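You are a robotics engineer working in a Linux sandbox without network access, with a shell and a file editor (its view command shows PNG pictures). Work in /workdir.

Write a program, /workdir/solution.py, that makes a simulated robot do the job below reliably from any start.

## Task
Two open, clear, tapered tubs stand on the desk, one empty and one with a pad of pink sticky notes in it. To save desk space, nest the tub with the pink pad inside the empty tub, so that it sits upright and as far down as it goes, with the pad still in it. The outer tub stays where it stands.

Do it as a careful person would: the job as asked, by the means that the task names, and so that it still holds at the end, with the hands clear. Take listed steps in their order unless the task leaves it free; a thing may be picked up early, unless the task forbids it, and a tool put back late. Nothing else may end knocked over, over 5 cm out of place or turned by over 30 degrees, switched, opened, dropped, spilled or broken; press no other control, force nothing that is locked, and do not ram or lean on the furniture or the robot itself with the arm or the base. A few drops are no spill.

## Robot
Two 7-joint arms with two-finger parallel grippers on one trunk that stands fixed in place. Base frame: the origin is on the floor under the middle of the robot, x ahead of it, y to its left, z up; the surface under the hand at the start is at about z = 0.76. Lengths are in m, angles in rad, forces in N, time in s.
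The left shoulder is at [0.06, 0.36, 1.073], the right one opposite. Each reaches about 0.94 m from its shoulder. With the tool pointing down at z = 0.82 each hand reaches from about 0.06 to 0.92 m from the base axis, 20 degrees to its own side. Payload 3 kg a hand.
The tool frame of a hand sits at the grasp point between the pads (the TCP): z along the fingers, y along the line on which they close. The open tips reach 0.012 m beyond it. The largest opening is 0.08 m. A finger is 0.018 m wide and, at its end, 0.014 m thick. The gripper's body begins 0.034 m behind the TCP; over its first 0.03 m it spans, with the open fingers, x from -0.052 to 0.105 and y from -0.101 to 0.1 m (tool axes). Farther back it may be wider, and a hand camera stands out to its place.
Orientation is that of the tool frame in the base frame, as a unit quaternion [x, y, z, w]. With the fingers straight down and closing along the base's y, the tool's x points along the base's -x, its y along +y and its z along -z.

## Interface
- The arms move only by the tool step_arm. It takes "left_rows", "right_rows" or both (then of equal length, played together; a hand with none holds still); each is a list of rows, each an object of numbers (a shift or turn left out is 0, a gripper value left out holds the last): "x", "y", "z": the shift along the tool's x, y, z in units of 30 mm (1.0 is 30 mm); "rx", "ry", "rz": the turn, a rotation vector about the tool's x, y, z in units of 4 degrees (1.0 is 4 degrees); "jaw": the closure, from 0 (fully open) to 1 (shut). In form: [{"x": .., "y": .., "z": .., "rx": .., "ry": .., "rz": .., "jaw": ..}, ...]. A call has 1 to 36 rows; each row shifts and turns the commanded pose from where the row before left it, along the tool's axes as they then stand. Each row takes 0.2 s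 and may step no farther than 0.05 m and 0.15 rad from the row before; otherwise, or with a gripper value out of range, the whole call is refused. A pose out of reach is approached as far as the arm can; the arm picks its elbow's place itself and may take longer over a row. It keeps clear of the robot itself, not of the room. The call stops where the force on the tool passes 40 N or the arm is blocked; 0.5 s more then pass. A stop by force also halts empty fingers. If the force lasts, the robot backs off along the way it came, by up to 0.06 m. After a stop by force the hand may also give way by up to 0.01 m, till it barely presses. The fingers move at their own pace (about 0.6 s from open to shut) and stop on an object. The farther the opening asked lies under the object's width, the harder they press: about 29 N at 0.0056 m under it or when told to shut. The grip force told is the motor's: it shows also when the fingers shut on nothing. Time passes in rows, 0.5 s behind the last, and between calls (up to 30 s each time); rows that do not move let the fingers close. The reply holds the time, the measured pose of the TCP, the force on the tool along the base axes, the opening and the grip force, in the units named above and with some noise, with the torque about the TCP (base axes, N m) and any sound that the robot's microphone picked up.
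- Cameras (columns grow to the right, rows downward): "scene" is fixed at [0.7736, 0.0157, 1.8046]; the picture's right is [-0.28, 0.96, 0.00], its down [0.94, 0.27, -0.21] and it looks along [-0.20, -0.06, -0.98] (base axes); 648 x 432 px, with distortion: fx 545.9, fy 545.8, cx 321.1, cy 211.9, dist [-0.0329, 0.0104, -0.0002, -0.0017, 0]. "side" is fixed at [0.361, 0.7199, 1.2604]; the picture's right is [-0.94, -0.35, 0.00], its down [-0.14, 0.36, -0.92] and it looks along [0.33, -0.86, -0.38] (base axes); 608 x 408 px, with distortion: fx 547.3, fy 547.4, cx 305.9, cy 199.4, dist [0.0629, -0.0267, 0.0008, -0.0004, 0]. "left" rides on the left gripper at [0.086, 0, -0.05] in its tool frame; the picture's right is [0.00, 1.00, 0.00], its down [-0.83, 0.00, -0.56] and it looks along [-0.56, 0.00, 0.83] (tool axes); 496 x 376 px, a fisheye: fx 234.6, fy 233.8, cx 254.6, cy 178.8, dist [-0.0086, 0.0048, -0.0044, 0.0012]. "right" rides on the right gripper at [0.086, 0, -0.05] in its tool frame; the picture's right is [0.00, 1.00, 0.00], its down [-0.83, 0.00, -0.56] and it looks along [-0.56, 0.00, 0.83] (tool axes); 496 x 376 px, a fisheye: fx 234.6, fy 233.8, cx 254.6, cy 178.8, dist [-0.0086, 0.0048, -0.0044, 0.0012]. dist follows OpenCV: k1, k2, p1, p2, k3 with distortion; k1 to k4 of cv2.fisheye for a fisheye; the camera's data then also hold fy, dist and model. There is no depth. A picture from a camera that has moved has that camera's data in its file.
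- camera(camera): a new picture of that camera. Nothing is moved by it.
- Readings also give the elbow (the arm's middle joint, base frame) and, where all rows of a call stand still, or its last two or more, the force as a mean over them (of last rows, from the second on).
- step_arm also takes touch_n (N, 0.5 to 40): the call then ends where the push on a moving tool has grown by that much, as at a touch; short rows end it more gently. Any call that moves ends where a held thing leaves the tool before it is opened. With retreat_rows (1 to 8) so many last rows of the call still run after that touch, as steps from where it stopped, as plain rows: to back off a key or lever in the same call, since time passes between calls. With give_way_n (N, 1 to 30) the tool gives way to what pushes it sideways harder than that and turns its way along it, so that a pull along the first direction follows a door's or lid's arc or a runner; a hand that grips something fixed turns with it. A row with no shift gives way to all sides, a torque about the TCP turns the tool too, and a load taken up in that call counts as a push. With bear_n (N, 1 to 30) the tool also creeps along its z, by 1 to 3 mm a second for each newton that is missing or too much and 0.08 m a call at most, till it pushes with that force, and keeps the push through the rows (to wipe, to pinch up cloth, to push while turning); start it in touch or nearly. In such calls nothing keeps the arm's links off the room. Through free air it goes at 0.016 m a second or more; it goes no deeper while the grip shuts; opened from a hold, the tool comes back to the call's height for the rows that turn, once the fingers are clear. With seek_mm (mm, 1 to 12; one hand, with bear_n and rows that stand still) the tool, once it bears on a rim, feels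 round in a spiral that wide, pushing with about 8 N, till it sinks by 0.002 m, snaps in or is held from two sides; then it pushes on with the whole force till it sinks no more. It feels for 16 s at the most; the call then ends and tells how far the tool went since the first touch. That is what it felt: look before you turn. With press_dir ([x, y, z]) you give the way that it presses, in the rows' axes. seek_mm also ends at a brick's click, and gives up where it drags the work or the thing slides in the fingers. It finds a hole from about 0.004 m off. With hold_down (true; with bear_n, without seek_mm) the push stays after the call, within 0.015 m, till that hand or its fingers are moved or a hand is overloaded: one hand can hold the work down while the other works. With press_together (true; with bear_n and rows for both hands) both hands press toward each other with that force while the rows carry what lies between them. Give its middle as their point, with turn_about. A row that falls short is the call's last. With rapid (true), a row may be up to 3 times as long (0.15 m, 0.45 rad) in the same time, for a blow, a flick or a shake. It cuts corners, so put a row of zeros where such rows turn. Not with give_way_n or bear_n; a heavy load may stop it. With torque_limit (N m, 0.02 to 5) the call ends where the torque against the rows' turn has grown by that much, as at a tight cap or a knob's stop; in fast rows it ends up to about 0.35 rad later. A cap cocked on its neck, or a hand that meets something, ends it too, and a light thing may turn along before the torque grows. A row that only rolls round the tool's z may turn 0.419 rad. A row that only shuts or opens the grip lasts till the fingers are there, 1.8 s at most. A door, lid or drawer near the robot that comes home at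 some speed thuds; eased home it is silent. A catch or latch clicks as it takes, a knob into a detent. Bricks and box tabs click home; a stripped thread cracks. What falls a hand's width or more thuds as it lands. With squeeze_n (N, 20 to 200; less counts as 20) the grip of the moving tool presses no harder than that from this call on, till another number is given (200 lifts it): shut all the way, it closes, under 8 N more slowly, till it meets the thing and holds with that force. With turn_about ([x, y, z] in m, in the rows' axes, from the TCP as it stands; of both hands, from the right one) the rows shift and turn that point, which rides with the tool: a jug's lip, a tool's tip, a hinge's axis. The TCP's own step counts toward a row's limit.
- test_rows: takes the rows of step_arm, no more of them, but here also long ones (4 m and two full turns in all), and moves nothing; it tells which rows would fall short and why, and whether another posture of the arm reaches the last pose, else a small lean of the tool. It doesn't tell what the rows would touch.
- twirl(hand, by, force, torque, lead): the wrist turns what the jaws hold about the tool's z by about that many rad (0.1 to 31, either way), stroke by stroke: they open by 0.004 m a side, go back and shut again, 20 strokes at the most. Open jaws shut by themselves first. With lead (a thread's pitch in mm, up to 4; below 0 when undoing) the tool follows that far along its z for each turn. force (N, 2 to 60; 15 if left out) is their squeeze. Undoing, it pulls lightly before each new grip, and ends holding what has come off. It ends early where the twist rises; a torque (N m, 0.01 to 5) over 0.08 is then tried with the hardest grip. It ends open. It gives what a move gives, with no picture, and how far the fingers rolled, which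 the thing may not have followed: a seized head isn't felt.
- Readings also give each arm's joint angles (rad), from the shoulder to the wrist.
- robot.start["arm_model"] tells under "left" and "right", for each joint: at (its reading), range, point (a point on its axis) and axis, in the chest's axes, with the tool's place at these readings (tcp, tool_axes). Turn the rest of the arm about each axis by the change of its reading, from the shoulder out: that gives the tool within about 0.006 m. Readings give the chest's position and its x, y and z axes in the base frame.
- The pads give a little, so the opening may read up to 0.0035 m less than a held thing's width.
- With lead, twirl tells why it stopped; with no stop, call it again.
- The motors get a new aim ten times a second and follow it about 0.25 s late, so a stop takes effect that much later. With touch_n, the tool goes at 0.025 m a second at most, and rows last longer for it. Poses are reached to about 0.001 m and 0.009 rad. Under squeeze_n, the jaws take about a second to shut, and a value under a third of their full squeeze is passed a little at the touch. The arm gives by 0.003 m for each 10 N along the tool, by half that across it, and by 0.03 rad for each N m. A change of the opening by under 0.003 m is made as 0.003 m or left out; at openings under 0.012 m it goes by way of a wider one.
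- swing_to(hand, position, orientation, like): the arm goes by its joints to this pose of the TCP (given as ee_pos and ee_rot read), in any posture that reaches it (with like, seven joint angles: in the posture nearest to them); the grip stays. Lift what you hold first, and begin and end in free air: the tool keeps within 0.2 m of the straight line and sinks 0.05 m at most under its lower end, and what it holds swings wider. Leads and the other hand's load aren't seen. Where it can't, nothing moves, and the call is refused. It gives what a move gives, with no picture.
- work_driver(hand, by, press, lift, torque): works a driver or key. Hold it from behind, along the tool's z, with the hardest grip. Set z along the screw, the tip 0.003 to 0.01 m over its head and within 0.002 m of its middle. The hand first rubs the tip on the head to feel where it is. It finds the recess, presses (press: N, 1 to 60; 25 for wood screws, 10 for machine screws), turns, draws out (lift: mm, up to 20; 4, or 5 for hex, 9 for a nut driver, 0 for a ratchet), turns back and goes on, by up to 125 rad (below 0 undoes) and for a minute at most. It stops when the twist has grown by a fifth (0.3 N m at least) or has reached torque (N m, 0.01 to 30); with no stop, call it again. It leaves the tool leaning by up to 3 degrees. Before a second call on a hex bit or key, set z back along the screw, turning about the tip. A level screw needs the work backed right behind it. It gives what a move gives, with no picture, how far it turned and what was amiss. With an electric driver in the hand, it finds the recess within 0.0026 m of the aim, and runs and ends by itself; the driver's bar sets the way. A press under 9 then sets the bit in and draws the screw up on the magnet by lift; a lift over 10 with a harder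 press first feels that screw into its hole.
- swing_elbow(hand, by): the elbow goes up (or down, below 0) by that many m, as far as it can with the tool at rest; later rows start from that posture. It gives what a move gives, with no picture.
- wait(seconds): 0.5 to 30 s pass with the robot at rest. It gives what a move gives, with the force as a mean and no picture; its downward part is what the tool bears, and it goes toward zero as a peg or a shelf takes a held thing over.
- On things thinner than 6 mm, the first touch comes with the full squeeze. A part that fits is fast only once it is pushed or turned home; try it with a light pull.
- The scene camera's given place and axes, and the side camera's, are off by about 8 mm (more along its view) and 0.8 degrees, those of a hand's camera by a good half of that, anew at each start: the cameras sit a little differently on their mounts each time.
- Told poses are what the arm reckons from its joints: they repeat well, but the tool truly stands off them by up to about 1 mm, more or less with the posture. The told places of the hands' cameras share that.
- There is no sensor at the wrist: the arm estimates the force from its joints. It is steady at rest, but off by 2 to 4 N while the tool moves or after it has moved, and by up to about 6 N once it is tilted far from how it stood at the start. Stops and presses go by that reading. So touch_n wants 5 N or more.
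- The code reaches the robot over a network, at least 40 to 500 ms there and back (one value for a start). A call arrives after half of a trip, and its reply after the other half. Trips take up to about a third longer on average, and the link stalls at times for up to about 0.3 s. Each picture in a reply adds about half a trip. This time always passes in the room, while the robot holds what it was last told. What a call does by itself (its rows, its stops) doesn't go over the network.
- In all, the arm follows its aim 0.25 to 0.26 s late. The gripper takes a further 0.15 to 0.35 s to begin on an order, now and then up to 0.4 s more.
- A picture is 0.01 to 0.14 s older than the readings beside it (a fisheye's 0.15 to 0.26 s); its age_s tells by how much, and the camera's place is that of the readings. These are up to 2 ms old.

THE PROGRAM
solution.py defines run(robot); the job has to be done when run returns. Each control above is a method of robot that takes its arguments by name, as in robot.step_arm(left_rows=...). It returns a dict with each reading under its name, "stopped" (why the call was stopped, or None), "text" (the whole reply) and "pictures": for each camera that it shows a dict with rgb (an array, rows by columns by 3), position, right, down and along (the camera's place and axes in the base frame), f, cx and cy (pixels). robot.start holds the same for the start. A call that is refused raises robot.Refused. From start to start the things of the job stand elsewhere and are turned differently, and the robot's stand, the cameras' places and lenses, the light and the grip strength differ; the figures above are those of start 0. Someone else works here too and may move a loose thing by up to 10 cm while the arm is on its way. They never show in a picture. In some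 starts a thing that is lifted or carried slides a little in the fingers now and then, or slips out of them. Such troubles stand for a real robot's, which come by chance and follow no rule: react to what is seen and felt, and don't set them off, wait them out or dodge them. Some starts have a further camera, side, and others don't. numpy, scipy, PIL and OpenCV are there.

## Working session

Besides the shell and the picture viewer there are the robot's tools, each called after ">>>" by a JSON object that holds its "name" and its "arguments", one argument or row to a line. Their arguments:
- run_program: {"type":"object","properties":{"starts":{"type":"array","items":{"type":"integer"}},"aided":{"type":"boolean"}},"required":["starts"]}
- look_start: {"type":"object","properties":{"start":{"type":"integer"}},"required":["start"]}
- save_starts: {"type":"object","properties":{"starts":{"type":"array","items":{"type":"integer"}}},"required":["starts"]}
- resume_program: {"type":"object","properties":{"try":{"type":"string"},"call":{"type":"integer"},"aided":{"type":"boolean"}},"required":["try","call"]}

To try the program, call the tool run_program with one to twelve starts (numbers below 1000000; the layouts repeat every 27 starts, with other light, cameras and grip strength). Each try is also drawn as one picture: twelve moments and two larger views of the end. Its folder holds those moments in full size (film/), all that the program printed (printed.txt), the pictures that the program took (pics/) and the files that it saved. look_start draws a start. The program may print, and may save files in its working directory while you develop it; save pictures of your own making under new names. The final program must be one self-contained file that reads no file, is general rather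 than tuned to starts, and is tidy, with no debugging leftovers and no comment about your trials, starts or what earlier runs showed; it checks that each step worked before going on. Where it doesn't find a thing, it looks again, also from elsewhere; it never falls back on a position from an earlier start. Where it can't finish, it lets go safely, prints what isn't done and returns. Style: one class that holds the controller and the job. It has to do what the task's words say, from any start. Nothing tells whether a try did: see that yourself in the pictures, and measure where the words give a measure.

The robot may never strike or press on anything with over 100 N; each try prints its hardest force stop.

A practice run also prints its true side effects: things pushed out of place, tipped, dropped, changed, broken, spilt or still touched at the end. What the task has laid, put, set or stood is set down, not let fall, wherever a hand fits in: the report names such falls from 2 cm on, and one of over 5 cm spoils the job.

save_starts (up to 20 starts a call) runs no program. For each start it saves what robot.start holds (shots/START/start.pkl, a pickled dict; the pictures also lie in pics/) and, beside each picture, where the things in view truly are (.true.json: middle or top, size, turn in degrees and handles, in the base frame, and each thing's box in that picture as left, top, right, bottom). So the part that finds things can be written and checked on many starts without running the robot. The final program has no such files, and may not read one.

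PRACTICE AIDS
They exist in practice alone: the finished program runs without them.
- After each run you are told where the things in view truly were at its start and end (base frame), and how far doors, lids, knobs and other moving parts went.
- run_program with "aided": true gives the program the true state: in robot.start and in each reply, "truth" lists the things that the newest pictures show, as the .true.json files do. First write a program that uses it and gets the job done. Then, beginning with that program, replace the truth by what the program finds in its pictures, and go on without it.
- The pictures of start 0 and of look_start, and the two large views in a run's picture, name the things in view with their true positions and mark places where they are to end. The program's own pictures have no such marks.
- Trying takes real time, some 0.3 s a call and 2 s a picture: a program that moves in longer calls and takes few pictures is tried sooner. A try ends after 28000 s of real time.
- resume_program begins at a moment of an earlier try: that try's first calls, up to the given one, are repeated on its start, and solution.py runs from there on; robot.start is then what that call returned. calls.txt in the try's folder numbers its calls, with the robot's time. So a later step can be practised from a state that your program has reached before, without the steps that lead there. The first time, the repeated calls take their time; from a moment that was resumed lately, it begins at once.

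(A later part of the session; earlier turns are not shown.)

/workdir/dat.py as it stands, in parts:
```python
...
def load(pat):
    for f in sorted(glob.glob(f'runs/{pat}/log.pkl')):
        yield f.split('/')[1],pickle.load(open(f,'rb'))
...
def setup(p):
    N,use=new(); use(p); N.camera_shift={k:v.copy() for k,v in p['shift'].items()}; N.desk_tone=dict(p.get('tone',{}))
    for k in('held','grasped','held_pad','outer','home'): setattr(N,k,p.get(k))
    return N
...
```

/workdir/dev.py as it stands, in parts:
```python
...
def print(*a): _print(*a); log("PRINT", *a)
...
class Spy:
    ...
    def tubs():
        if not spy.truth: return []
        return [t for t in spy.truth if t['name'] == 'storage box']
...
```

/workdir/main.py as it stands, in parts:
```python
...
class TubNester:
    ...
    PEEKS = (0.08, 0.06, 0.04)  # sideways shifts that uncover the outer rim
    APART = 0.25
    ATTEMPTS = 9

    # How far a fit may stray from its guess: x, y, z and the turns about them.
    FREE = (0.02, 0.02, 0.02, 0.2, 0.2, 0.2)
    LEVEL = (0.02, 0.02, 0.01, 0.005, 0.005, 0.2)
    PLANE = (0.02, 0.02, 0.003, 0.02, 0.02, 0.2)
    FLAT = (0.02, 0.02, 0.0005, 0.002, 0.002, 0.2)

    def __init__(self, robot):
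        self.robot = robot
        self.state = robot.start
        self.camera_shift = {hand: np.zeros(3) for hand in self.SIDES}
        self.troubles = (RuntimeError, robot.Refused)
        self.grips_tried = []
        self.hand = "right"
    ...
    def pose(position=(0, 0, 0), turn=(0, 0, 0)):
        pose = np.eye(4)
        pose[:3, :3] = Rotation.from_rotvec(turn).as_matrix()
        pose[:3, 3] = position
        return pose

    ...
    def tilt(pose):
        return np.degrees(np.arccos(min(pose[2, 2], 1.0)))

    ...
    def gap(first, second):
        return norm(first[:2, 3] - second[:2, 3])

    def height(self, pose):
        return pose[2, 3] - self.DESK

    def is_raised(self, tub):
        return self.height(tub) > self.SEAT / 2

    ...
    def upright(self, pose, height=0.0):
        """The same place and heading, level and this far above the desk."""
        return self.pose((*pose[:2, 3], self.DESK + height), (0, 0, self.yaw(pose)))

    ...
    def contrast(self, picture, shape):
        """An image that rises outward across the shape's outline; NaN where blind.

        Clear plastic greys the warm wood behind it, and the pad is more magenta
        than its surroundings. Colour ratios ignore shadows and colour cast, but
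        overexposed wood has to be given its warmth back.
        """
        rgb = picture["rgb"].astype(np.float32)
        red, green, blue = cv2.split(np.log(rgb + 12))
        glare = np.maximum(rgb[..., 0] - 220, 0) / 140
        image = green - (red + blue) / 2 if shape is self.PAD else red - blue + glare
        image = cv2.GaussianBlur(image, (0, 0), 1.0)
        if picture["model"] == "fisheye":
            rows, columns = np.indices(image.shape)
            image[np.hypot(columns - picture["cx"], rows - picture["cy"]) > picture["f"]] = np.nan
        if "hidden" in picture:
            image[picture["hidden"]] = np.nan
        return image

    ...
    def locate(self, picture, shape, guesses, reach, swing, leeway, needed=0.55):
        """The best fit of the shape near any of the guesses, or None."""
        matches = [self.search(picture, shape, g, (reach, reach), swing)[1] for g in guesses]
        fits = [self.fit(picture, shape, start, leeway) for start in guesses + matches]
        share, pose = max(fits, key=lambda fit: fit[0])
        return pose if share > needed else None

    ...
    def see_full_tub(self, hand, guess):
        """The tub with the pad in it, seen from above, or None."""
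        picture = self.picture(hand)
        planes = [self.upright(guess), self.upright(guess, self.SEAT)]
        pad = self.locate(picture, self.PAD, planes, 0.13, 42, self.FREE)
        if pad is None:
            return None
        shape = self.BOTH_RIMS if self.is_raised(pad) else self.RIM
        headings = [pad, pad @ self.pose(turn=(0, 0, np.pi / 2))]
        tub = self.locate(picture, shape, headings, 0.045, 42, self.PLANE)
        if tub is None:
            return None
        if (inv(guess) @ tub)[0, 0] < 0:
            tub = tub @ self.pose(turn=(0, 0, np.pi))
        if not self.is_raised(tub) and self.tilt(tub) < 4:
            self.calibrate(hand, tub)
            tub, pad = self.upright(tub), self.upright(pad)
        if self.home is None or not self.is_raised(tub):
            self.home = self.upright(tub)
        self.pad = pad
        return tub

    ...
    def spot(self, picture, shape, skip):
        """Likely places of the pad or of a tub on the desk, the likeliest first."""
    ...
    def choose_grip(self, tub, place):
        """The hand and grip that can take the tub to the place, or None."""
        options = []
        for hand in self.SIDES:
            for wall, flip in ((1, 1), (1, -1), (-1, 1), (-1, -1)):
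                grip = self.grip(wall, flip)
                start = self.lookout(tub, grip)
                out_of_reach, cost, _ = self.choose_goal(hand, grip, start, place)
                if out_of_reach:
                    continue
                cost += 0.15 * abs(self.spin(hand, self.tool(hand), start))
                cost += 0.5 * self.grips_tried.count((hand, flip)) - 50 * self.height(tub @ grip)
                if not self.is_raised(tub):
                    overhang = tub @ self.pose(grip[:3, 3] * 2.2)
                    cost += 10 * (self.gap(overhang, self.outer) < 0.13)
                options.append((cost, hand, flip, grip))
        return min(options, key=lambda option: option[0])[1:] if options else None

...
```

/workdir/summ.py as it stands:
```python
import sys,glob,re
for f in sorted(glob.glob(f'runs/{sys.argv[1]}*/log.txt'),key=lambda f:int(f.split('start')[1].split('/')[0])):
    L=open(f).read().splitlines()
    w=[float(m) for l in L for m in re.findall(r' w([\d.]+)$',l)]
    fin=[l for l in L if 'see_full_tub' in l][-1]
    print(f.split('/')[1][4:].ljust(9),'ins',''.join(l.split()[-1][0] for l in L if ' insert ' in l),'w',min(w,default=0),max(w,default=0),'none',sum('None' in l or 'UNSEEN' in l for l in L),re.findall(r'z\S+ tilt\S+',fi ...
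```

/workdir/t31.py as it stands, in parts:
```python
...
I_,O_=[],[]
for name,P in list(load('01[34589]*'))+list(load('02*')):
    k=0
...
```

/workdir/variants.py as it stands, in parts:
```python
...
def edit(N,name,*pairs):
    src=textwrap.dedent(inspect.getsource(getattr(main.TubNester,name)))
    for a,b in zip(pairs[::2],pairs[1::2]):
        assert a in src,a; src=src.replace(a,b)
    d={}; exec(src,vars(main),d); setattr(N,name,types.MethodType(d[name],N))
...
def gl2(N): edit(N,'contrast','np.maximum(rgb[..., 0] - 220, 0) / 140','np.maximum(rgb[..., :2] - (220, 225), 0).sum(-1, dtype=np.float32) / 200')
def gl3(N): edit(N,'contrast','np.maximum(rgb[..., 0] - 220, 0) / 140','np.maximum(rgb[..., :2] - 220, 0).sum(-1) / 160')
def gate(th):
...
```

```bash
cd /workdir && python - <<'EOF'
s=open('main.py').read()
def rep(a,b,n=1):
    global s
    assert s.count(a)==n,(a,s.count(a)); s=s.replace(a,b)
rep('np.maximum(rgb[..., 0] - 220, 0) / 140','np.maximum(rgb[..., :2] - 220, 0).sum(-1) / 160')
rep('''        shape = self.BOTH_RIMS if self.is_raised(pad) else self.RIM
        headings = [pad, pad @ self.pose(turn=(0, 0, np.pi / 2))]
        tub = self.locate(picture, shape, headings, 0.045, 42, self.PLANE)
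''','''        shape, leeway = self.BOTH_RIMS, self.PLANE
        if not self.is_raised(pad):
            shape, leeway, pad = self.RIM, self.LEVEL, self.upright(pad, self.height(pad))
        headings = [pad, pad @ self.pose(turn=(0, 0, np.pi / 2))]
        tub = self.locate(picture, shape, headings, 0.045, 42, leeway)
''')
rep("if not self.is_raised(tub) and self.tilt(tub) < 4:","if not self.is_raised(tub):")
open('main.py','w').write(s)
EOF
cat >> variants.py <<'EOF'
def tight(N): N.LEVEL=(0.02,0.02,0.002,0.005,0.005,0.2)
def oldgl(N): edit(N,'contrast','np.maximum(rgb[..., :2] - 220, 0).sum(-1) / 160','np.maximum(rgb[..., 0] - 220, 0) / 140')
EOF
cat > t33.py <<'EOF'
from t21 import *
import variants
for var in('oldgl','base'):
  ranks=[];sc=[]
  for name,P in list(load('01[34589]*'))+list(load('02*')):
    p=next((p for p in P if p['tag']=='views/find/transfer'),None)
    if p is None or len(tubs(P[1]))<2: continue
    N=setup(p); getattr(variants,var)(N); T=sorted(tubs(P[1]),key=lambda t:t['centre'][1])
    c=list(N.spot(p,N.RIM,[tT(N,T[1])])); d=[N.gap(x,tT(N,T[0]))<0.05 for x in c]
    ranks.append(d.index(True) if any(d) else name[4:])
  print(var,len(ranks),[r for r in ranks if r!=0])
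EOF
python t27.py base tight | cut -c1-200 | sed 's/  */ /g'; python t33.py
```

```text
== base
false [(0.58, '21:62', 13), (0.55, '17:15', 1), (0.55, '21:59', 14), (0.54, '17:4', 1)]
emptyD 87 sd [ 0.0 0.0 3.6 0.5 0.0] max [ 0.0 0.0 20.1 1.5 0.0] low [(0.47, '18:43', 3), (0.69, '22:70', 29), (0.74, '19:52', 29)] None 1
deskD 75 sd [ 0.0 0.0 0.7 0.4 0.0] max [ 0.0 0.0 3.1 1.2 0.0] low [(0.77, '21:59', 12), (0.78, '18:49', 1), (0.78, '21:60', 1)] None 0
deskL 75 sd [ 0.0 0.0 2.3 0.3 0.0] max [ 0.0 0.0 15.2 0.9 0.0] low [(0.67, '22:70', 33), (0.74, '22:70', 22), (0.75, '20:54', 4)] None 0
peek 83 sd [ 1.8 1.3 0.2 0.6 0.0] max [ 7.7 4.1 0.8 2.0 0.0] low [(0.47, '22:68', 16), (0.72, '14:20', 9), (0.74, '22:66', 17)] None 1
nestL 48 sd [ 0.9 0.9 1.3 0.5 0.6] max [ 2.7 2.7 3.8 1.3 1.2] low [(0.67, '19:50', 23), (0.69, '14:4', 12), (0.69, '14:4', 13)] None 0
== tight
false [(0.62, '22:70', 4), (0.59, '22:70', 30), (0.55, '22:70', 7), (0.52, '22:70', 19)]
emptyD 87 sd [ 0.0 0.0 0.9 0.5 0.0] max [ 0.0 0.0 7.6 1.5 0.0] low [(0.45, '18:43', 3), (0.54, '22:70', 29), (0.62, '22:70', 18)] None 3
deskD 75 sd [ 0.0 0.0 0.6 0.4 0.0] max [ 0.0 0.0 2.7 1.3 0.0] low [(0.76, '21:59', 12), (0.79, '18:49', 1), (0.8, '21:61', 11)] None 0
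deskL 75 sd [ 0.0 0.0 1.4 0.3 0.0] max [ 0.0 0.0 4.6 0.9 0.0] low [(0.49, '22:70', 33), (0.74, '22:70', 22), (0.75, '20:54', 4)] None 1
peek 83 sd [ 1.8 1.3 0.2 0.6 0.0] max [ 7.7 4.1 0.8 2.0 0.0] low [(0.47, '22:68', 16), (0.72, '14:20', 9), (0.74, '22:66', 17)] None 1
nestL 48 sd [ 0.9 0.9 1.3 0.5 0.6] max [ 2.7 2.7 3.8 1.3 1.2] low [(0.67, '19:50', 23), (0.69, '14:4', 12), (0.69, '14:4', 13)] None 0
oldgl 44 []
base 44 []
```

```bash
cd /workdir && python - <<'EOF'
s=open('main.py').read()
def rep(a,b,n=1):
    global s
    assert s.count(a)==n,(a,s.count(a)); s=s.replace(a,b)
rep('''    FLAT = (0.02''','''    STANDING = (0.02, 0.02, 0.002, 0.005, 0.005, 0.2)
    FLAT = (0.02''')
rep("self.RIM, self.LEVEL, self.upright(pad","self.RIM, self.STANDING, self.upright(pad")
open('main.py','w').write(s)
EOF
cp main.py main_v5.py; cat main.py dev.py > solution.py
```

```text
(no output)
```

>>> {"name": "run_program", "arguments": {
  "starts": [70,71,52,59,47,72,73,74,75,76],
  "aided": true
}}

```text
start 70: the program ran to its end; ended at 90 s after 45 calls; force stops 0; side effects: none; picture: runs/023_start70/film.png
truly, at the start (base frame, m): storage box middle [0.7, 0.15, 0.811], turned -90.0 degrees; storage box middle [0.648, -0.231, 0.811], turned 0.0 degrees; felt label key middle [0.896, -0.263, 0.813], slid to -0.0 (shut 0.0, open 0.003); brush label key middle [0.896, -0.23, 0.813], slid to -0.0 (shut 0.0, open 0.003); black label key middle [0.896, -0.197, 0.813], slid to -0.0 (shut 0.0, open 0.003); label printer power switch middle [0.914, -0.256, 0.815], slid to 0.0 (shut 0.0, open 0.014); sticky notes middle [0.7, 0.15, 0.769], turned -90.0 degrees
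truly, at the end (base frame, m): storage box middle [0.649, -0.23, 0.881], turned 1.0 degrees; storage box middle [0.649, -0.23, 0.811], turned 1.0 degrees; sticky notes middle [0.651, -0.231, 0.839], turned 0.0 degrees
truly, parts that move: felt label key slides from 0 (shut) to 3 (open) mm: -0 at the start, -0 to -0 on the way, -0 at the end; brush label key slides from 0 (shut) to 3 (open) mm: -0 at the start, -0 to -0 on the way, -0 at the end; black label key slides from 0 (shut) to 3 (open) mm: -0 at the start, -0 to -0 on the way, -0 at the end; label printer power switch slides from 0 (shut) to 14 (open) mm: 0 at the start, 0 to 0 on the way, 0 at the end; journal cover turns from 0 (shut) to 184 (open) degrees: -0 at the start, -0 to -0 on the way, -0 at the end; label printer lid turns from 0 (shut) to 105 (open) degrees: -0 at the start, -0 to -0 on the way, -0 at the end
Done: the tub with the pad sits upright and fully down in the other.

start 71: the program ran to its end; ended at 60 s after 34 calls; force stops 0; side effects: none; picture: runs/023_start71/film.png
truly, at the start (base frame, m): storage box middle [0.7, 0.15, 0.811], turned -90.0 degrees; storage box middle [0.652, -0.305, 0.811], turned 41.0 degrees; sticky notes middle [0.7, 0.15, 0.769], turned -90.0 degrees; brush pen cap middle [0.854, 0.226, 0.766], turned 93.0 degrees
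truly, at the end (base frame, m): storage box middle [0.652, -0.304, 0.881], turned -139.0 degrees; storage box middle [0.652, -0.304, 0.811], turned 41.0 degrees; sticky notes middle [0.653, -0.304, 0.839], turned -139.0 degrees
truly, parts that move: journal cover turns from 0 (shut) to 184 (open) degrees: -0 at the start, -0 to -0 on the way, -0 at the end; felt label key slides from 0 (shut) to 3 (open) mm: -0 at the start, -0 to -0 on the way, -0 at the end; brush label key slides from 0 (shut) to 3 (open) mm: -0 at the start, -0 to -0 on the way, -0 at the end; black label key slides from 0 (shut) to 3 (open) mm: -0 at the start, -0 to -0 on the way, -0 at the end; label printer power switch slides from 0 (shut) to 14 (open) mm: 0 at the start, 0 to 0 on the way, 0 at the end; label printer lid turns from 0 (shut) to 105 (open) degrees: -0 at the start, -0 to -0 on the way, -0 at the end
Done: the tub with the pad sits upright and fully down in the other.

start 52: the program ran to its end; ended at 78 s after 38 calls; force stops 0; side effects: none; picture: runs/023_start52/film.png
truly, at the start (base frame, m): storage box middle [0.65, 0.1, 0.811], turned -90.0 degrees; storage box middle [0.6, -0.311, 0.811], turned 161.0 degrees; sticky notes middle [0.65, 0.1, 0.769], turned -90.0 degrees
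truly, at the end (base frame, m): storage box middle [0.6, -0.313, 0.881], turned -20.0 degrees; storage box middle [0.6, -0.313, 0.811], turned 160.0 degrees; sticky notes middle [0.602, -0.312, 0.839], turned -20.0 degrees
truly, parts that move: journal cover turns from 0 (shut) to 184 (open) degrees: -0 at the start, -0 to -0 on the way, -0 at the end; felt label key slides from 0 (shut) to 3 (open) mm: -0 at the start, -0 to -0 on the way, -0 at the end; brush label key slides from 0 (shut) to 3 (open) mm: -0 at the start, -0 to -0 on the way, -0 at the end; black label key slides from 0 (shut) to 3 (open) mm: -0 at the start, -0 to -0 on the way, -0 at the end; label printer power switch slides from 0 (shut) to 14 (open) mm: 0 at the start, 0 to 0 on the way, 0 at the end; label printer lid turns from 0 (shut) to 105 (open) degrees: -0 at the start, -0 to -0 on the way, -0 at the end
Done: the tub with the pad sits upright and fully down in the other.

start 59: the program ran to its end; ended at 72 s after 34 calls; force stops 0; side effects: none; picture: runs/023_start59/film.png
truly, at the start (base frame, m): storage box middle [0.65, 0.2, 0.811], turned -90.0 degrees; storage box middle [0.587, -0.256, 0.811], turned -169.0 degrees; sticky notes middle [0.65, 0.2, 0.769], turned -90.0 degrees; brush pen cap middle [0.804, 0.276, 0.766], turned 93.0 degrees; fineliner cap middle [0.846, 0.526, 0.898], turned 96.0 degrees; brush pen cap middle [0.809, 0.333, 0.766], turned 87.0 degrees; fineliner cap middle [0.844, 0.538, 0.898], turned 93.0 degrees; fineliner cap middle [0.803, 0.371, 0.766], turned 92.0 degrees; fineliner cap middle [0.844, 0.55, 0.898], turned 88.0 degrees; felt label key middle [0.846, -0.213, 0.813], slid to -0.0 (shut 0.0, open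 0.003); fineliner cap middle [0.842, 0.562, 0.898], turned 92.0 degrees; drawing pen cap middle [0.794, 0.425, 0.766], turned 85.0 degrees; lettering pen cap middle [0.841, 0.527, 0.854], turned 95.0 degrees; fineliner cap middle [0.843, 0.574, 0.898], turned 92.0 degrees; brush label key middle [0.846, -0.18, 0.813], slid to -0.0 (shut 0.0, open 0.003); label printer power switch middle [0.864, -0.206, 0.815], slid to 0.0 (shut 0.0, open 0.014)
truly, at the end (base frame, m): storage box middle [0.586, -0.256, 0.881], turned -168.0 degrees; storage box middle [0.586, -0.256, 0.811], turned -168.0 degrees; sticky notes middle [0.586, -0.256, 0.839], turned -168.0 degrees
truly, parts that move: felt label key slides from 0 (shut) to 3 (open) mm: -0 at the start, -0 to -0 on the way, -0 at the end; brush label key slides from 0 (shut) to 3 (open) mm: -0 at the start, -0 to -0 on the way, -0 at the end; label printer power switch slides from 0 (shut) to 14 (open) mm: 0 at the start, 0 to 0 on the way, 0 at the end; journal cover turns from 0 (shut) to 184 (open) degrees: -0 at the start, -0 to -0 on the way, -0 at the end; black label key slides from 0 (shut) to 3 (open) mm: -0 at the start, -0 to -0 on the way, -0 at the end; label printer lid turns from 0 (shut) to 105 (open) degrees: -0 at the start, -0 to -0 on the way, -0 at the end
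Done: the tub with the pad sits upright and fully down in the other.

start 47: the program ran to its end; ended at 65 s after 34 calls; force stops 0; side effects: none; picture: runs/023_start47/film.png
truly, at the start (base frame, m): storage box middle [0.7, 0.15, 0.811], turned -90.0 degrees; storage box middle [0.669, -0.26, 0.811], turned 142.0 degrees; sticky notes middle [0.7, 0.15, 0.769], turned -90.0 degrees; felt label key middle [0.896, -0.263, 0.813], slid to -0.0 (shut 0.0, open 0.003); brush label key middle [0.896, -0.23, 0.813], slid to -0.0 (shut 0.0, open 0.003)
truly, at the end (base frame, m): storage box middle [0.669, -0.26, 0.881], turned -38.0 degrees; storage box middle [0.669, -0.26, 0.811], turned 142.0 degrees; sticky notes middle [0.67, -0.261, 0.839], turned -38.0 degrees
truly, parts that move: felt label key slides from 0 (shut) to 3 (open) mm: -0 at the start, -0 to -0 on the way, -0 at the end; brush label key slides from 0 (shut) to 3 (open) mm: -0 at the start, -0 to -0 on the way, -0 at the end; journal cover turns from 0 (shut) to 184 (open) degrees: -0 at the start, -0 to -0 on the way, -0 at the end; black label key slides from 0 (shut) to 3 (open) mm: -0 at the start, -0 to -0 on the way, -0 at the end; label printer power switch slides from 0 (shut) to 14 (open) mm: 0 at the start, 0 to 0 on the way, 0 at the end; label printer lid turns from 0 (shut) to 105 (open) degrees: -0 at the start, -0 to -0 on the way, -0 at the end
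Done: the tub with the pad sits upright and fully down in the other.

start 72: the program ran to its end; ended at 79 s after 34 calls; force stops 0; side effects: none; picture: runs/023_start72/film.png
truly, at the start (base frame, m): storage box middle [0.7, 0.15, 0.811], turned -90.0 degrees; storage box middle [0.675, -0.194, 0.811], turned -106.0 degrees; sticky notes middle [0.7, 0.15, 0.769], turned -90.0 degrees
truly, at the end (base frame, m): storage box middle [0.675, -0.194, 0.881], turned -106.0 degrees; storage box middle [0.675, -0.194, 0.811], turned -106.0 degrees
truly, parts that move: journal cover turns from 0 (shut) to 184 (open) degrees: -0 at the start, -0 to -0 on the way, -0 at the end; black label key slides from 0 (shut) to 3 (open) mm: -0 at the start, -0 to -0 on the way, -0 at the end; brush label key slides from 0 (shut) to 3 (open) mm: -0 at the start, -0 to -0 on the way, -0 at the end; felt label key slides from 0 (shut) to 3 (open) mm: -0 at the start, -0 to -0 on the way, -0 at the end; label printer power switch slides from 0 (shut) to 14 (open) mm: 0 at the start, 0 to 0 on the way, 0 at the end; label printer lid turns from 0 (shut) to 105 (open) degrees: -0 at the start, -0 to -0 on the way, -0 at the end
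Done: the tub with the pad sits upright and fully down in the other.

start 73: the program ran to its end; ended at 72 s after 34 calls; force stops 0; side effects: none; picture: runs/023_start73/film.png
truly, at the start (base frame, m): storage box middle [0.65, 0.2, 0.811], turned -90.0 degrees; storage box middle [0.615, -0.269, 0.811], turned -49.0 degrees; sticky notes middle [0.65, 0.2, 0.769], turned -90.0 degrees; fineliner cap middle [0.846, 0.526, 0.898], turned 96.0 degrees; fineliner cap middle [0.844, 0.538, 0.898], turned 93.0 degrees; fineliner cap middle [0.844, 0.55, 0.898], turned 88.0 degrees; felt label key middle [0.846, -0.213, 0.813], slid to -0.0 (shut 0.0, open 0.003); fineliner cap middle [0.842, 0.562, 0.898], turned 92.0 degrees; brush label key middle [0.846, -0.18, 0.813], slid to -0.0 (shut 0.0, open 0.003); brush pen cap middle [0.804, 0.277, 0.766], turned 93.0 degrees
truly, at the end (base frame, m): storage box middle [0.615, -0.269, 0.881], turned -49.0 degrees; storage box middle [0.615, -0.269, 0.811], turned -49.0 degrees; sticky notes middle [0.615, -0.27, 0.839], turned -49.0 degrees
truly, parts that move: felt label key slides from 0 (shut) to 3 (open) mm: -0 at the start, -0 to -0 on the way, -0 at the end; brush label key slides from 0 (shut) to 3 (open) mm: -0 at the start, -0 to -0 on the way, -0 at the end; journal cover turns from 0 (shut) to 184 (open) degrees: -0 at the start, -0 to -0 on the way, -0 at the end; label printer power switch slides from 0 (shut) to 14 (open) mm: 0 at the start, 0 to 0 on the way, 0 at the end; black label key slides from 0 (shut) to 3 (open) mm: -0 at the start, -0 to -0 on the way, -0 at the end; label printer lid turns from 0 (shut) to 105 (open) degrees: -0 at the start, -0 to -0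 on the way, -0 at the end
Done: the tub with the pad sits upright and fully down in the other.

start 74: the program ran to its end; ended at 74 s after 34 calls; force stops 0; side effects: none; picture: runs/023_start74/film.png
truly, at the start (base frame, m): storage box middle [0.7, 0.15, 0.811], turned -90.0 degrees; storage box middle [0.669, -0.26, 0.811], turned 142.0 degrees; sticky notes middle [0.7, 0.15, 0.769], turned -90.0 degrees
truly, at the end (base frame, m): storage box middle [0.669, -0.259, 0.881], turned -37.0 degrees; storage box middle [0.669, -0.259, 0.811], turned 143.0 degrees; sticky notes middle [0.669, -0.26, 0.839], turned -37.0 degrees
truly, parts that move: journal cover turns from 0 (shut) to 184 (open) degrees: -0 at the start, -0 to -0 on the way, -0 at the end; felt label key slides from 0 (shut) to 3 (open) mm: -0 at the start, -0 to -0 on the way, -0 at the end; brush label key slides from 0 (shut) to 3 (open) mm: -0 at the start, -0 to -0 on the way, -0 at the end; black label key slides from 0 (shut) to 3 (open) mm: -0 at the start, -0 to -0 on the way, -0 at the end; label printer power switch slides from 0 (shut) to 14 (open) mm: 0 at the start, 0 to 0 on the way, 0 at the end; label printer lid turns from 0 (shut) to 105 (open) degrees: -0 at the start, -0 to -0 on the way, -0 at the end
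Done: the tub with the pad sits upright and fully down in the other.

start 75: the program ran to its end; ended at 73 s after 36 calls; force stops 0; side effects: none; picture: runs/023_start75/film.png
truly, at the start (base frame, m): storage box middle [0.75, 0.2, 0.811], turned -90.0 degrees; storage box middle [0.689, -0.097, 0.811], turned 4.0 degrees; sticky notes middle [0.75, 0.2, 0.769], turned -90.0 degrees
truly, at the end (base frame, m): storage box middle [0.689, -0.097, 0.881], turned -175.0 degrees; storage box middle [0.689, -0.097, 0.811], turned 5.0 degrees
truly, parts that move: journal cover turns from 0 (shut) to 184 (open) degrees: -0 at the start, -0 to -0 on the way, -0 at the end; black label key slides from 0 (shut) to 3 (open) mm: -0 at the start, -0 to -0 on the way, -0 at the end; brush label key slides from 0 (shut) to 3 (open) mm: -0 at the start, -0 to -0 on the way, -0 at the end; felt label key slides from 0 (shut) to 3 (open) mm: -0 at the start, -0 to -0 on the way, -0 at the end; label printer power switch slides from 0 (shut) to 14 (open) mm: 0 at the start, 0 to 0 on the way, 0 at the end; label printer lid turns from 0 (shut) to 105 (open) degrees: -0 at the start, -0 to -0 on the way, -0 at the end
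Done: the tub with the pad sits upright and fully down in the other.

start 76: the program ran to its end; ended at 69 s after 34 calls; force stops 0; side effects: none; picture: runs/023_start76/film.png
truly, at the start (base frame, m): storage box middle [0.75, 0.15, 0.811], turned -90.0 degrees; storage box middle [0.699, -0.364, 0.811], turned -103.0 degrees; sticky notes middle [0.75, 0.15, 0.769], turned -90.0 degrees
truly, at the end (base frame, m): storage box middle [0.698, -0.364, 0.881], turned -103.0 degrees; storage box middle [0.698, -0.364, 0.811], turned -103.0 degrees; sticky notes middle [0.699, -0.365, 0.839], turned -103.0 degrees
truly, parts that move: journal cover turns from 0 (shut) to 184 (open) degrees: -0 at the start, -0 to -0 on the way, -0 at the end; felt label key slides from 0 (shut) to 3 (open) mm: -0 at the start, -0 to -0 on the way, -0 at the end; brush label key slides from 0 (shut) to 3 (open) mm: -0 at the start, -0 to -0 on the way, -0 at the end; label printer power switch slides from 0 (shut) to 14 (open) mm: 0 at the start, 0 to 0 on the way, 0 at the end; black label key slides from 0 (shut) to 3 (open) mm: -0 at the start, -0 to -0 on the way, -0 at the end; label printer lid turns from 0 (shut) to 105 (open) degrees: -0 at the start, -0 to -0 on the way, -0 at the end
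Done: the tub with the pad sits upright and fully down in the other.
```

```bash
cd /workdir; python summ.py 023 | cut -c1-140; grep -h "lower_to True" runs/023*/log.txt | awk '{print $4,$5,$6,$7,$8,$9,$NF}'; sed -n '/# -* the job/,$p' main.py
```

```text
start47   ins T w 2.9 2.9 none 0 ['z70.2 tilt1.1/1'] 65.2 (669,-260,811,142,0) (669,-260,881,-38,1) []
start52   ins T w 2.9 2.9 none 0 ['z69.1 tilt1.1/0'] 78.3 (600,-313,811,160,0) (600,-313,881,-20,0) []
start59   ins T w 2.9 2.9 none 0 ['z69.8 tilt1.0/0'] 71.8 (586,-256,811,-168,0) (586,-256,881,-168,0) []
start70   ins T w 2.9 2.9 none 1 ['z73.2 tilt2.1/1'] 89.5 (649,-230,811,1,0) (649,-230,881,1,1) []
start71   ins T w 3.2 3.2 none 0 ['z68.9 tilt0.3/0'] 60.3 (652,-304,811,41,0) (652,-304,881,-139,0) []
start72   ins T w 3.5 3.5 none 0 ['z69.7 tilt1.0/0'] 78.5 (675,-194,811,-106,0) (675,-194,881,-106,0) []
start73   ins T w 3.0 3.0 none 0 ['z70.0 tilt0.3/0'] 72.3 (615,-269,811,-49,0) (615,-269,881,-49,0) []
start74   ins T w 2.9 2.9 none 0 ['z69.8 tilt0.8/1'] 74.3 (669,-259,811,143,0) (669,-259,881,-37,1) []
start75   ins T w 3.0 3.0 none 0 ['z70.6 tilt0.7/0'] 73.1 (689,-97,811,5,0) (689,-97,881,-175,0) []
start76   ins T w 3.0 3.1 none 0 ['z68.3 tilt0.2/0'] 68.9 (698,-364,811,-103,0) (698,-364,881,-103,0) []
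err[-1.5 1.5 -0.1] yaw0.5 z69.9 tilt0.1/0 w2.9
err[2.9 -14.4 0.3] yaw-0.5 z71.3 tilt0.1/0 w2.9
err[3.2 -1.2 -0.4] yaw-0.0 z69.6 tilt0.1/0 w2.9
err[0.9 -0.1 0.1] yaw-0.3 z71.1 tilt0.2/0 w2.9
err[8.5 1.7 -0.7] yaw-0.1 z69.3 tilt0.4/0 w3.2
err[-3.0 -4.3 -2.4] yaw-0.5 z67.6 tilt0.1/0 w3.5
err[2.0 -1.7 0.1] yaw0.3 z70.1 tilt0.3/0 w3.0
err[-3.9 -1.7 0.7] yaw0.3 z71.7 tilt0.2/0 w2.9
err[2.6 1.9 -0.1] yaw-0.3 z69.9 tilt0.4/0 w3.0
err[2.8 -3.2 0.5] yaw-0.2 z70.5 tilt0.6/0 w3.0
    # ------------------------------------------------------------------ the job

    def check_hold(self):
        """Update how the tub hangs: as it sags, its slanting wall wedges the fingers open."""
        for _ in range(3):
            self.state = self.robot.wait(seconds=0.5)
            width = self.state[f"{self.hand}_grip_width"]
            if self.WALL / 2 < width < 0.012:
                sag = max(width - self.WALL, 0) / self.FINGER_PAD
                turned = self.pose(turn=(sag * np.sign(self.grasped[1, 3]), 0, 0)) @ self.grasped
                self.held = turned @ self.pose((0, 0, -min(0.05 * sag, 0.0055)))
                return
        self.held = None
        raise RuntimeError("the tub is not in the fingers")

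    def check_pad(self, expected, distance):
        pad = self.see_pad(self.picture(self.hand), expected, self.FLAT)
        if pad is None or self.gap(pad, expected) > distance:
            raise RuntimeError("the tub is not where the hand was to take it")
        return pad

    def pick_up(self, tub, grip):
        """Take the tub by its wall, watching the pad for any move, and lift it."""
        hand = self.hand
        self.move(hand, tub @ self.pose((0, 0, 0.045)) @ grip, 0.015)
        self.check_pad(self.pad, 0.007)
        if self.feel(hand, tub @ grip, 0.005):
            raise RuntimeError("a finger met something on its way down")
        before = self.check_pad(self.pad, 0.007)
        self.set_jaw(hand, 1.0)
        after = self.check_pad(before, 0.03)
        self.grasped = inv(self.tool(hand)) @ self.pose(after[:3, 3] - before[:3, 3]) @ tub
        self.check_hold()
        self.hover()

    def tub(self):
        return self.tool(self.hand) @ self.held

    def carry(self, tool):
        self.move(self.hand, tool, 0.03, self.held[:3, 3])
        self.check_hold()

    def hover(self):
        hang = self.height(self.tool(self.hand)) - self.height(self.tub())
        self.rise(self.hand, self.HOVER + hang)
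        self.check_hold()

    def goal_at(self, place):
        return self.choose_goal(self.hand, inv(self.held), self.tool(self.hand), place)[2]

    def carry_over(self, place):
        """Hold the tub above the place, the easier way round; returns the pose below it."""
        goal = self.goal_at(place)
        self.carry(self.upright(goal, self.HOVER) @ inv(self.held))
        return goal

    def peek(self, goal):
        """Look past the held tub at the outer rim; returns the outer tub, or None."""
        poses = [self.lookout(goal, inv(self.held), inward) for inward in self.PEEKS]
        poses = [pose for pose in poses if self.strain(self.hand, [pose]) < self.MAX_STRETCH]
        if not poses:
            raise RuntimeError("the empty tub is out of reach with this grip")
        self.carry(poses[0])
        picture = self.without_held_tub(self.picture(self.hand))
        return self.locate(picture, self.RIM, [goal], 0.055, 30, self.FLAT)

    def sight_outer(self):
        """Follow the empty tub to wherever it now is; returns where the held tub is to go."""
        for _ in range(4):
            goal = self.goal_at(self.outer)
            seen = self.peek(goal)
            if seen is not None:
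                self.outer = self.upright(seen)
                if not self.differs(seen, goal, 0.02, 8):
                    return self.outer
                continue
            self.carry_over(self.home)
            score, seen = self.search(self.picture("scene"), self.RIM, goal, (0.13, 0.13), 90)
            if score < 0.42:
                break
            if self.gap(seen, goal) < 0.025:
                return goal
            self.outer = seen
        raise RuntimeError("the empty tub is not where it was")

    def lower_to(self, goal, height, step):
        touched = self.feel(self.hand, self.upright(goal, height) @ inv(self.held), step)
        self.check_hold()
        return touched

    def hangs_at(self, goal):
        return not self.differs(self.tub(), goal, 0.005, 3)

    def insert(self):
        """One go at bringing the held tub down on its seat; returns whether it is there."""
        goal = self.sight_outer()
        self.carry(self.upright(goal, self.HOVER - 0.015) @ inv(self.held))
        self.lower_to(goal, self.ENTRY, 0.005)
        entry = self.upright(goal, self.ENTRY)
        if not self.hangs_at(entry):
            return False

        # Using up the play to each side draws the two tubs onto one axis.
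        shifts = [np.multiply(axis, self.PLAY * part) for axis in ((1, 0, 0), (0, 1, 0))
                  for part in (0.5, 1, 1, 0.5, 0, -0.5, -1, -1, -0.5, 0)]
        if self.follow(self.hand, [entry @ self.pose(s) @ inv(self.held) for s in shifts]):
            return False

        for _ in range(2):
            touched = self.lower_to(goal, self.SEAT - 0.01, 0.0012)
            if self.height(self.tub()) < self.SEAT + 0.003:
                break
        return touched and self.hangs_at(self.upright(goal, self.SEAT))

    def release(self):
        """Open the fingers and lift them off; returns where the tub was left."""
        tub = self.tub()
        self.set_jaw(self.hand, 0.0)
        self.held = None
        self.rise(self.hand, self.height(tub) + 0.08 + self.HOVER)
        return tub

    def set_down(self, place):
        self.hover()
        goal = self.carry_over(place)
        self.lower_to(goal, 0.012, 0.005)
        if self.height(self.tub()) < 0.018:
            self.lower_to(goal, -0.004, 0.0015)
        if self.height(self.tub()) > 0.018:
            raise RuntimeError("something is in the way of setting the tub down")
        self.release()

    def transfer(self, guess):
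        """Move the full tub on toward the empty one; returns where it is then seen, or None."""
        if self.outer is None or not self.is_raised(guess):
            self.outer = self.find("the empty tub", self.RIM, self.see_empty_tub, [guess])
        relay = None
        choice = self.choose_grip(guess, self.outer)
        if choice is None:
            relay = self.beside_outer(self.APART)
            choice = self.choose_grip(guess, relay)
        if choice is None:
            raise LookupError("the tubs are out of reach")
        hand, flip, grip = choice
        self.travel(hand, self.lookout(guess, grip))
        self.grips_tried.append((hand, flip))
        tub = self.see_full_tub(hand, guess)
        if tub is None or self.is_nested(tub) or self.differs(tub, guess, 0.03, 12):
            return tub
        self.pick_up(tub, grip)
        if relay is not None:
            self.set_down(relay)
            return None
        for _ in range(4):
            if self.insert():
                guess = self.release()
                self.travel(hand, self.lookout(guess, grip))
                return self.see_full_tub(hand, guess)
            self.hover()
        raise RuntimeError("the tub did not go down onto its seat")

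    def recover(self):
        """Put down what is held, on a free part of the desk, and get the fingers clear."""
        for extra in (0.0, 0.06, -0.06):
            if self.held is not None:
                distance = max(self.APART, self.gap(self.home, self.outer) + extra)
                try:
                    self.check_hold()
                    self.set_down(self.beside_outer(distance))
                except self.troubles as trouble:
                    print(f"While putting the tub back: {trouble}.")
        if self.held is not None:
            self.lower_to(self.tub(), -0.004, 0.004)
            self.release()
        self.set_jaw(self.hand, 0.0)
        self.rise(self.hand, 0.28)

    def nest(self):
        tub = None
        for _ in range(self.ATTEMPTS):
            try:
                if tub is None:
                    tub = self.find("the tub with the pad", self.PAD, self.see_full_tub, [])
                if not self.is_nested(tub):
                    tub = self.transfer(tub)
                if tub is not None and self.is_nested(tub):
                    self.park(self.hand)
                    return
            except self.troubles as trouble:
                print(f"Starting again: {trouble}.")
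                tub = None
                self.recover()
        raise LookupError("the attempts to seat the tub ran out")

    def run(self):
        try:
            self.nest()
            print("Done: the tub with the pad sits upright and fully down in the other.")
        except (LookupError, *self.troubles) as trouble:
            print(f"Not done: the tubs were not seen to be nested; {trouble}.")


def run(robot):
    TubNester(robot).run()
```

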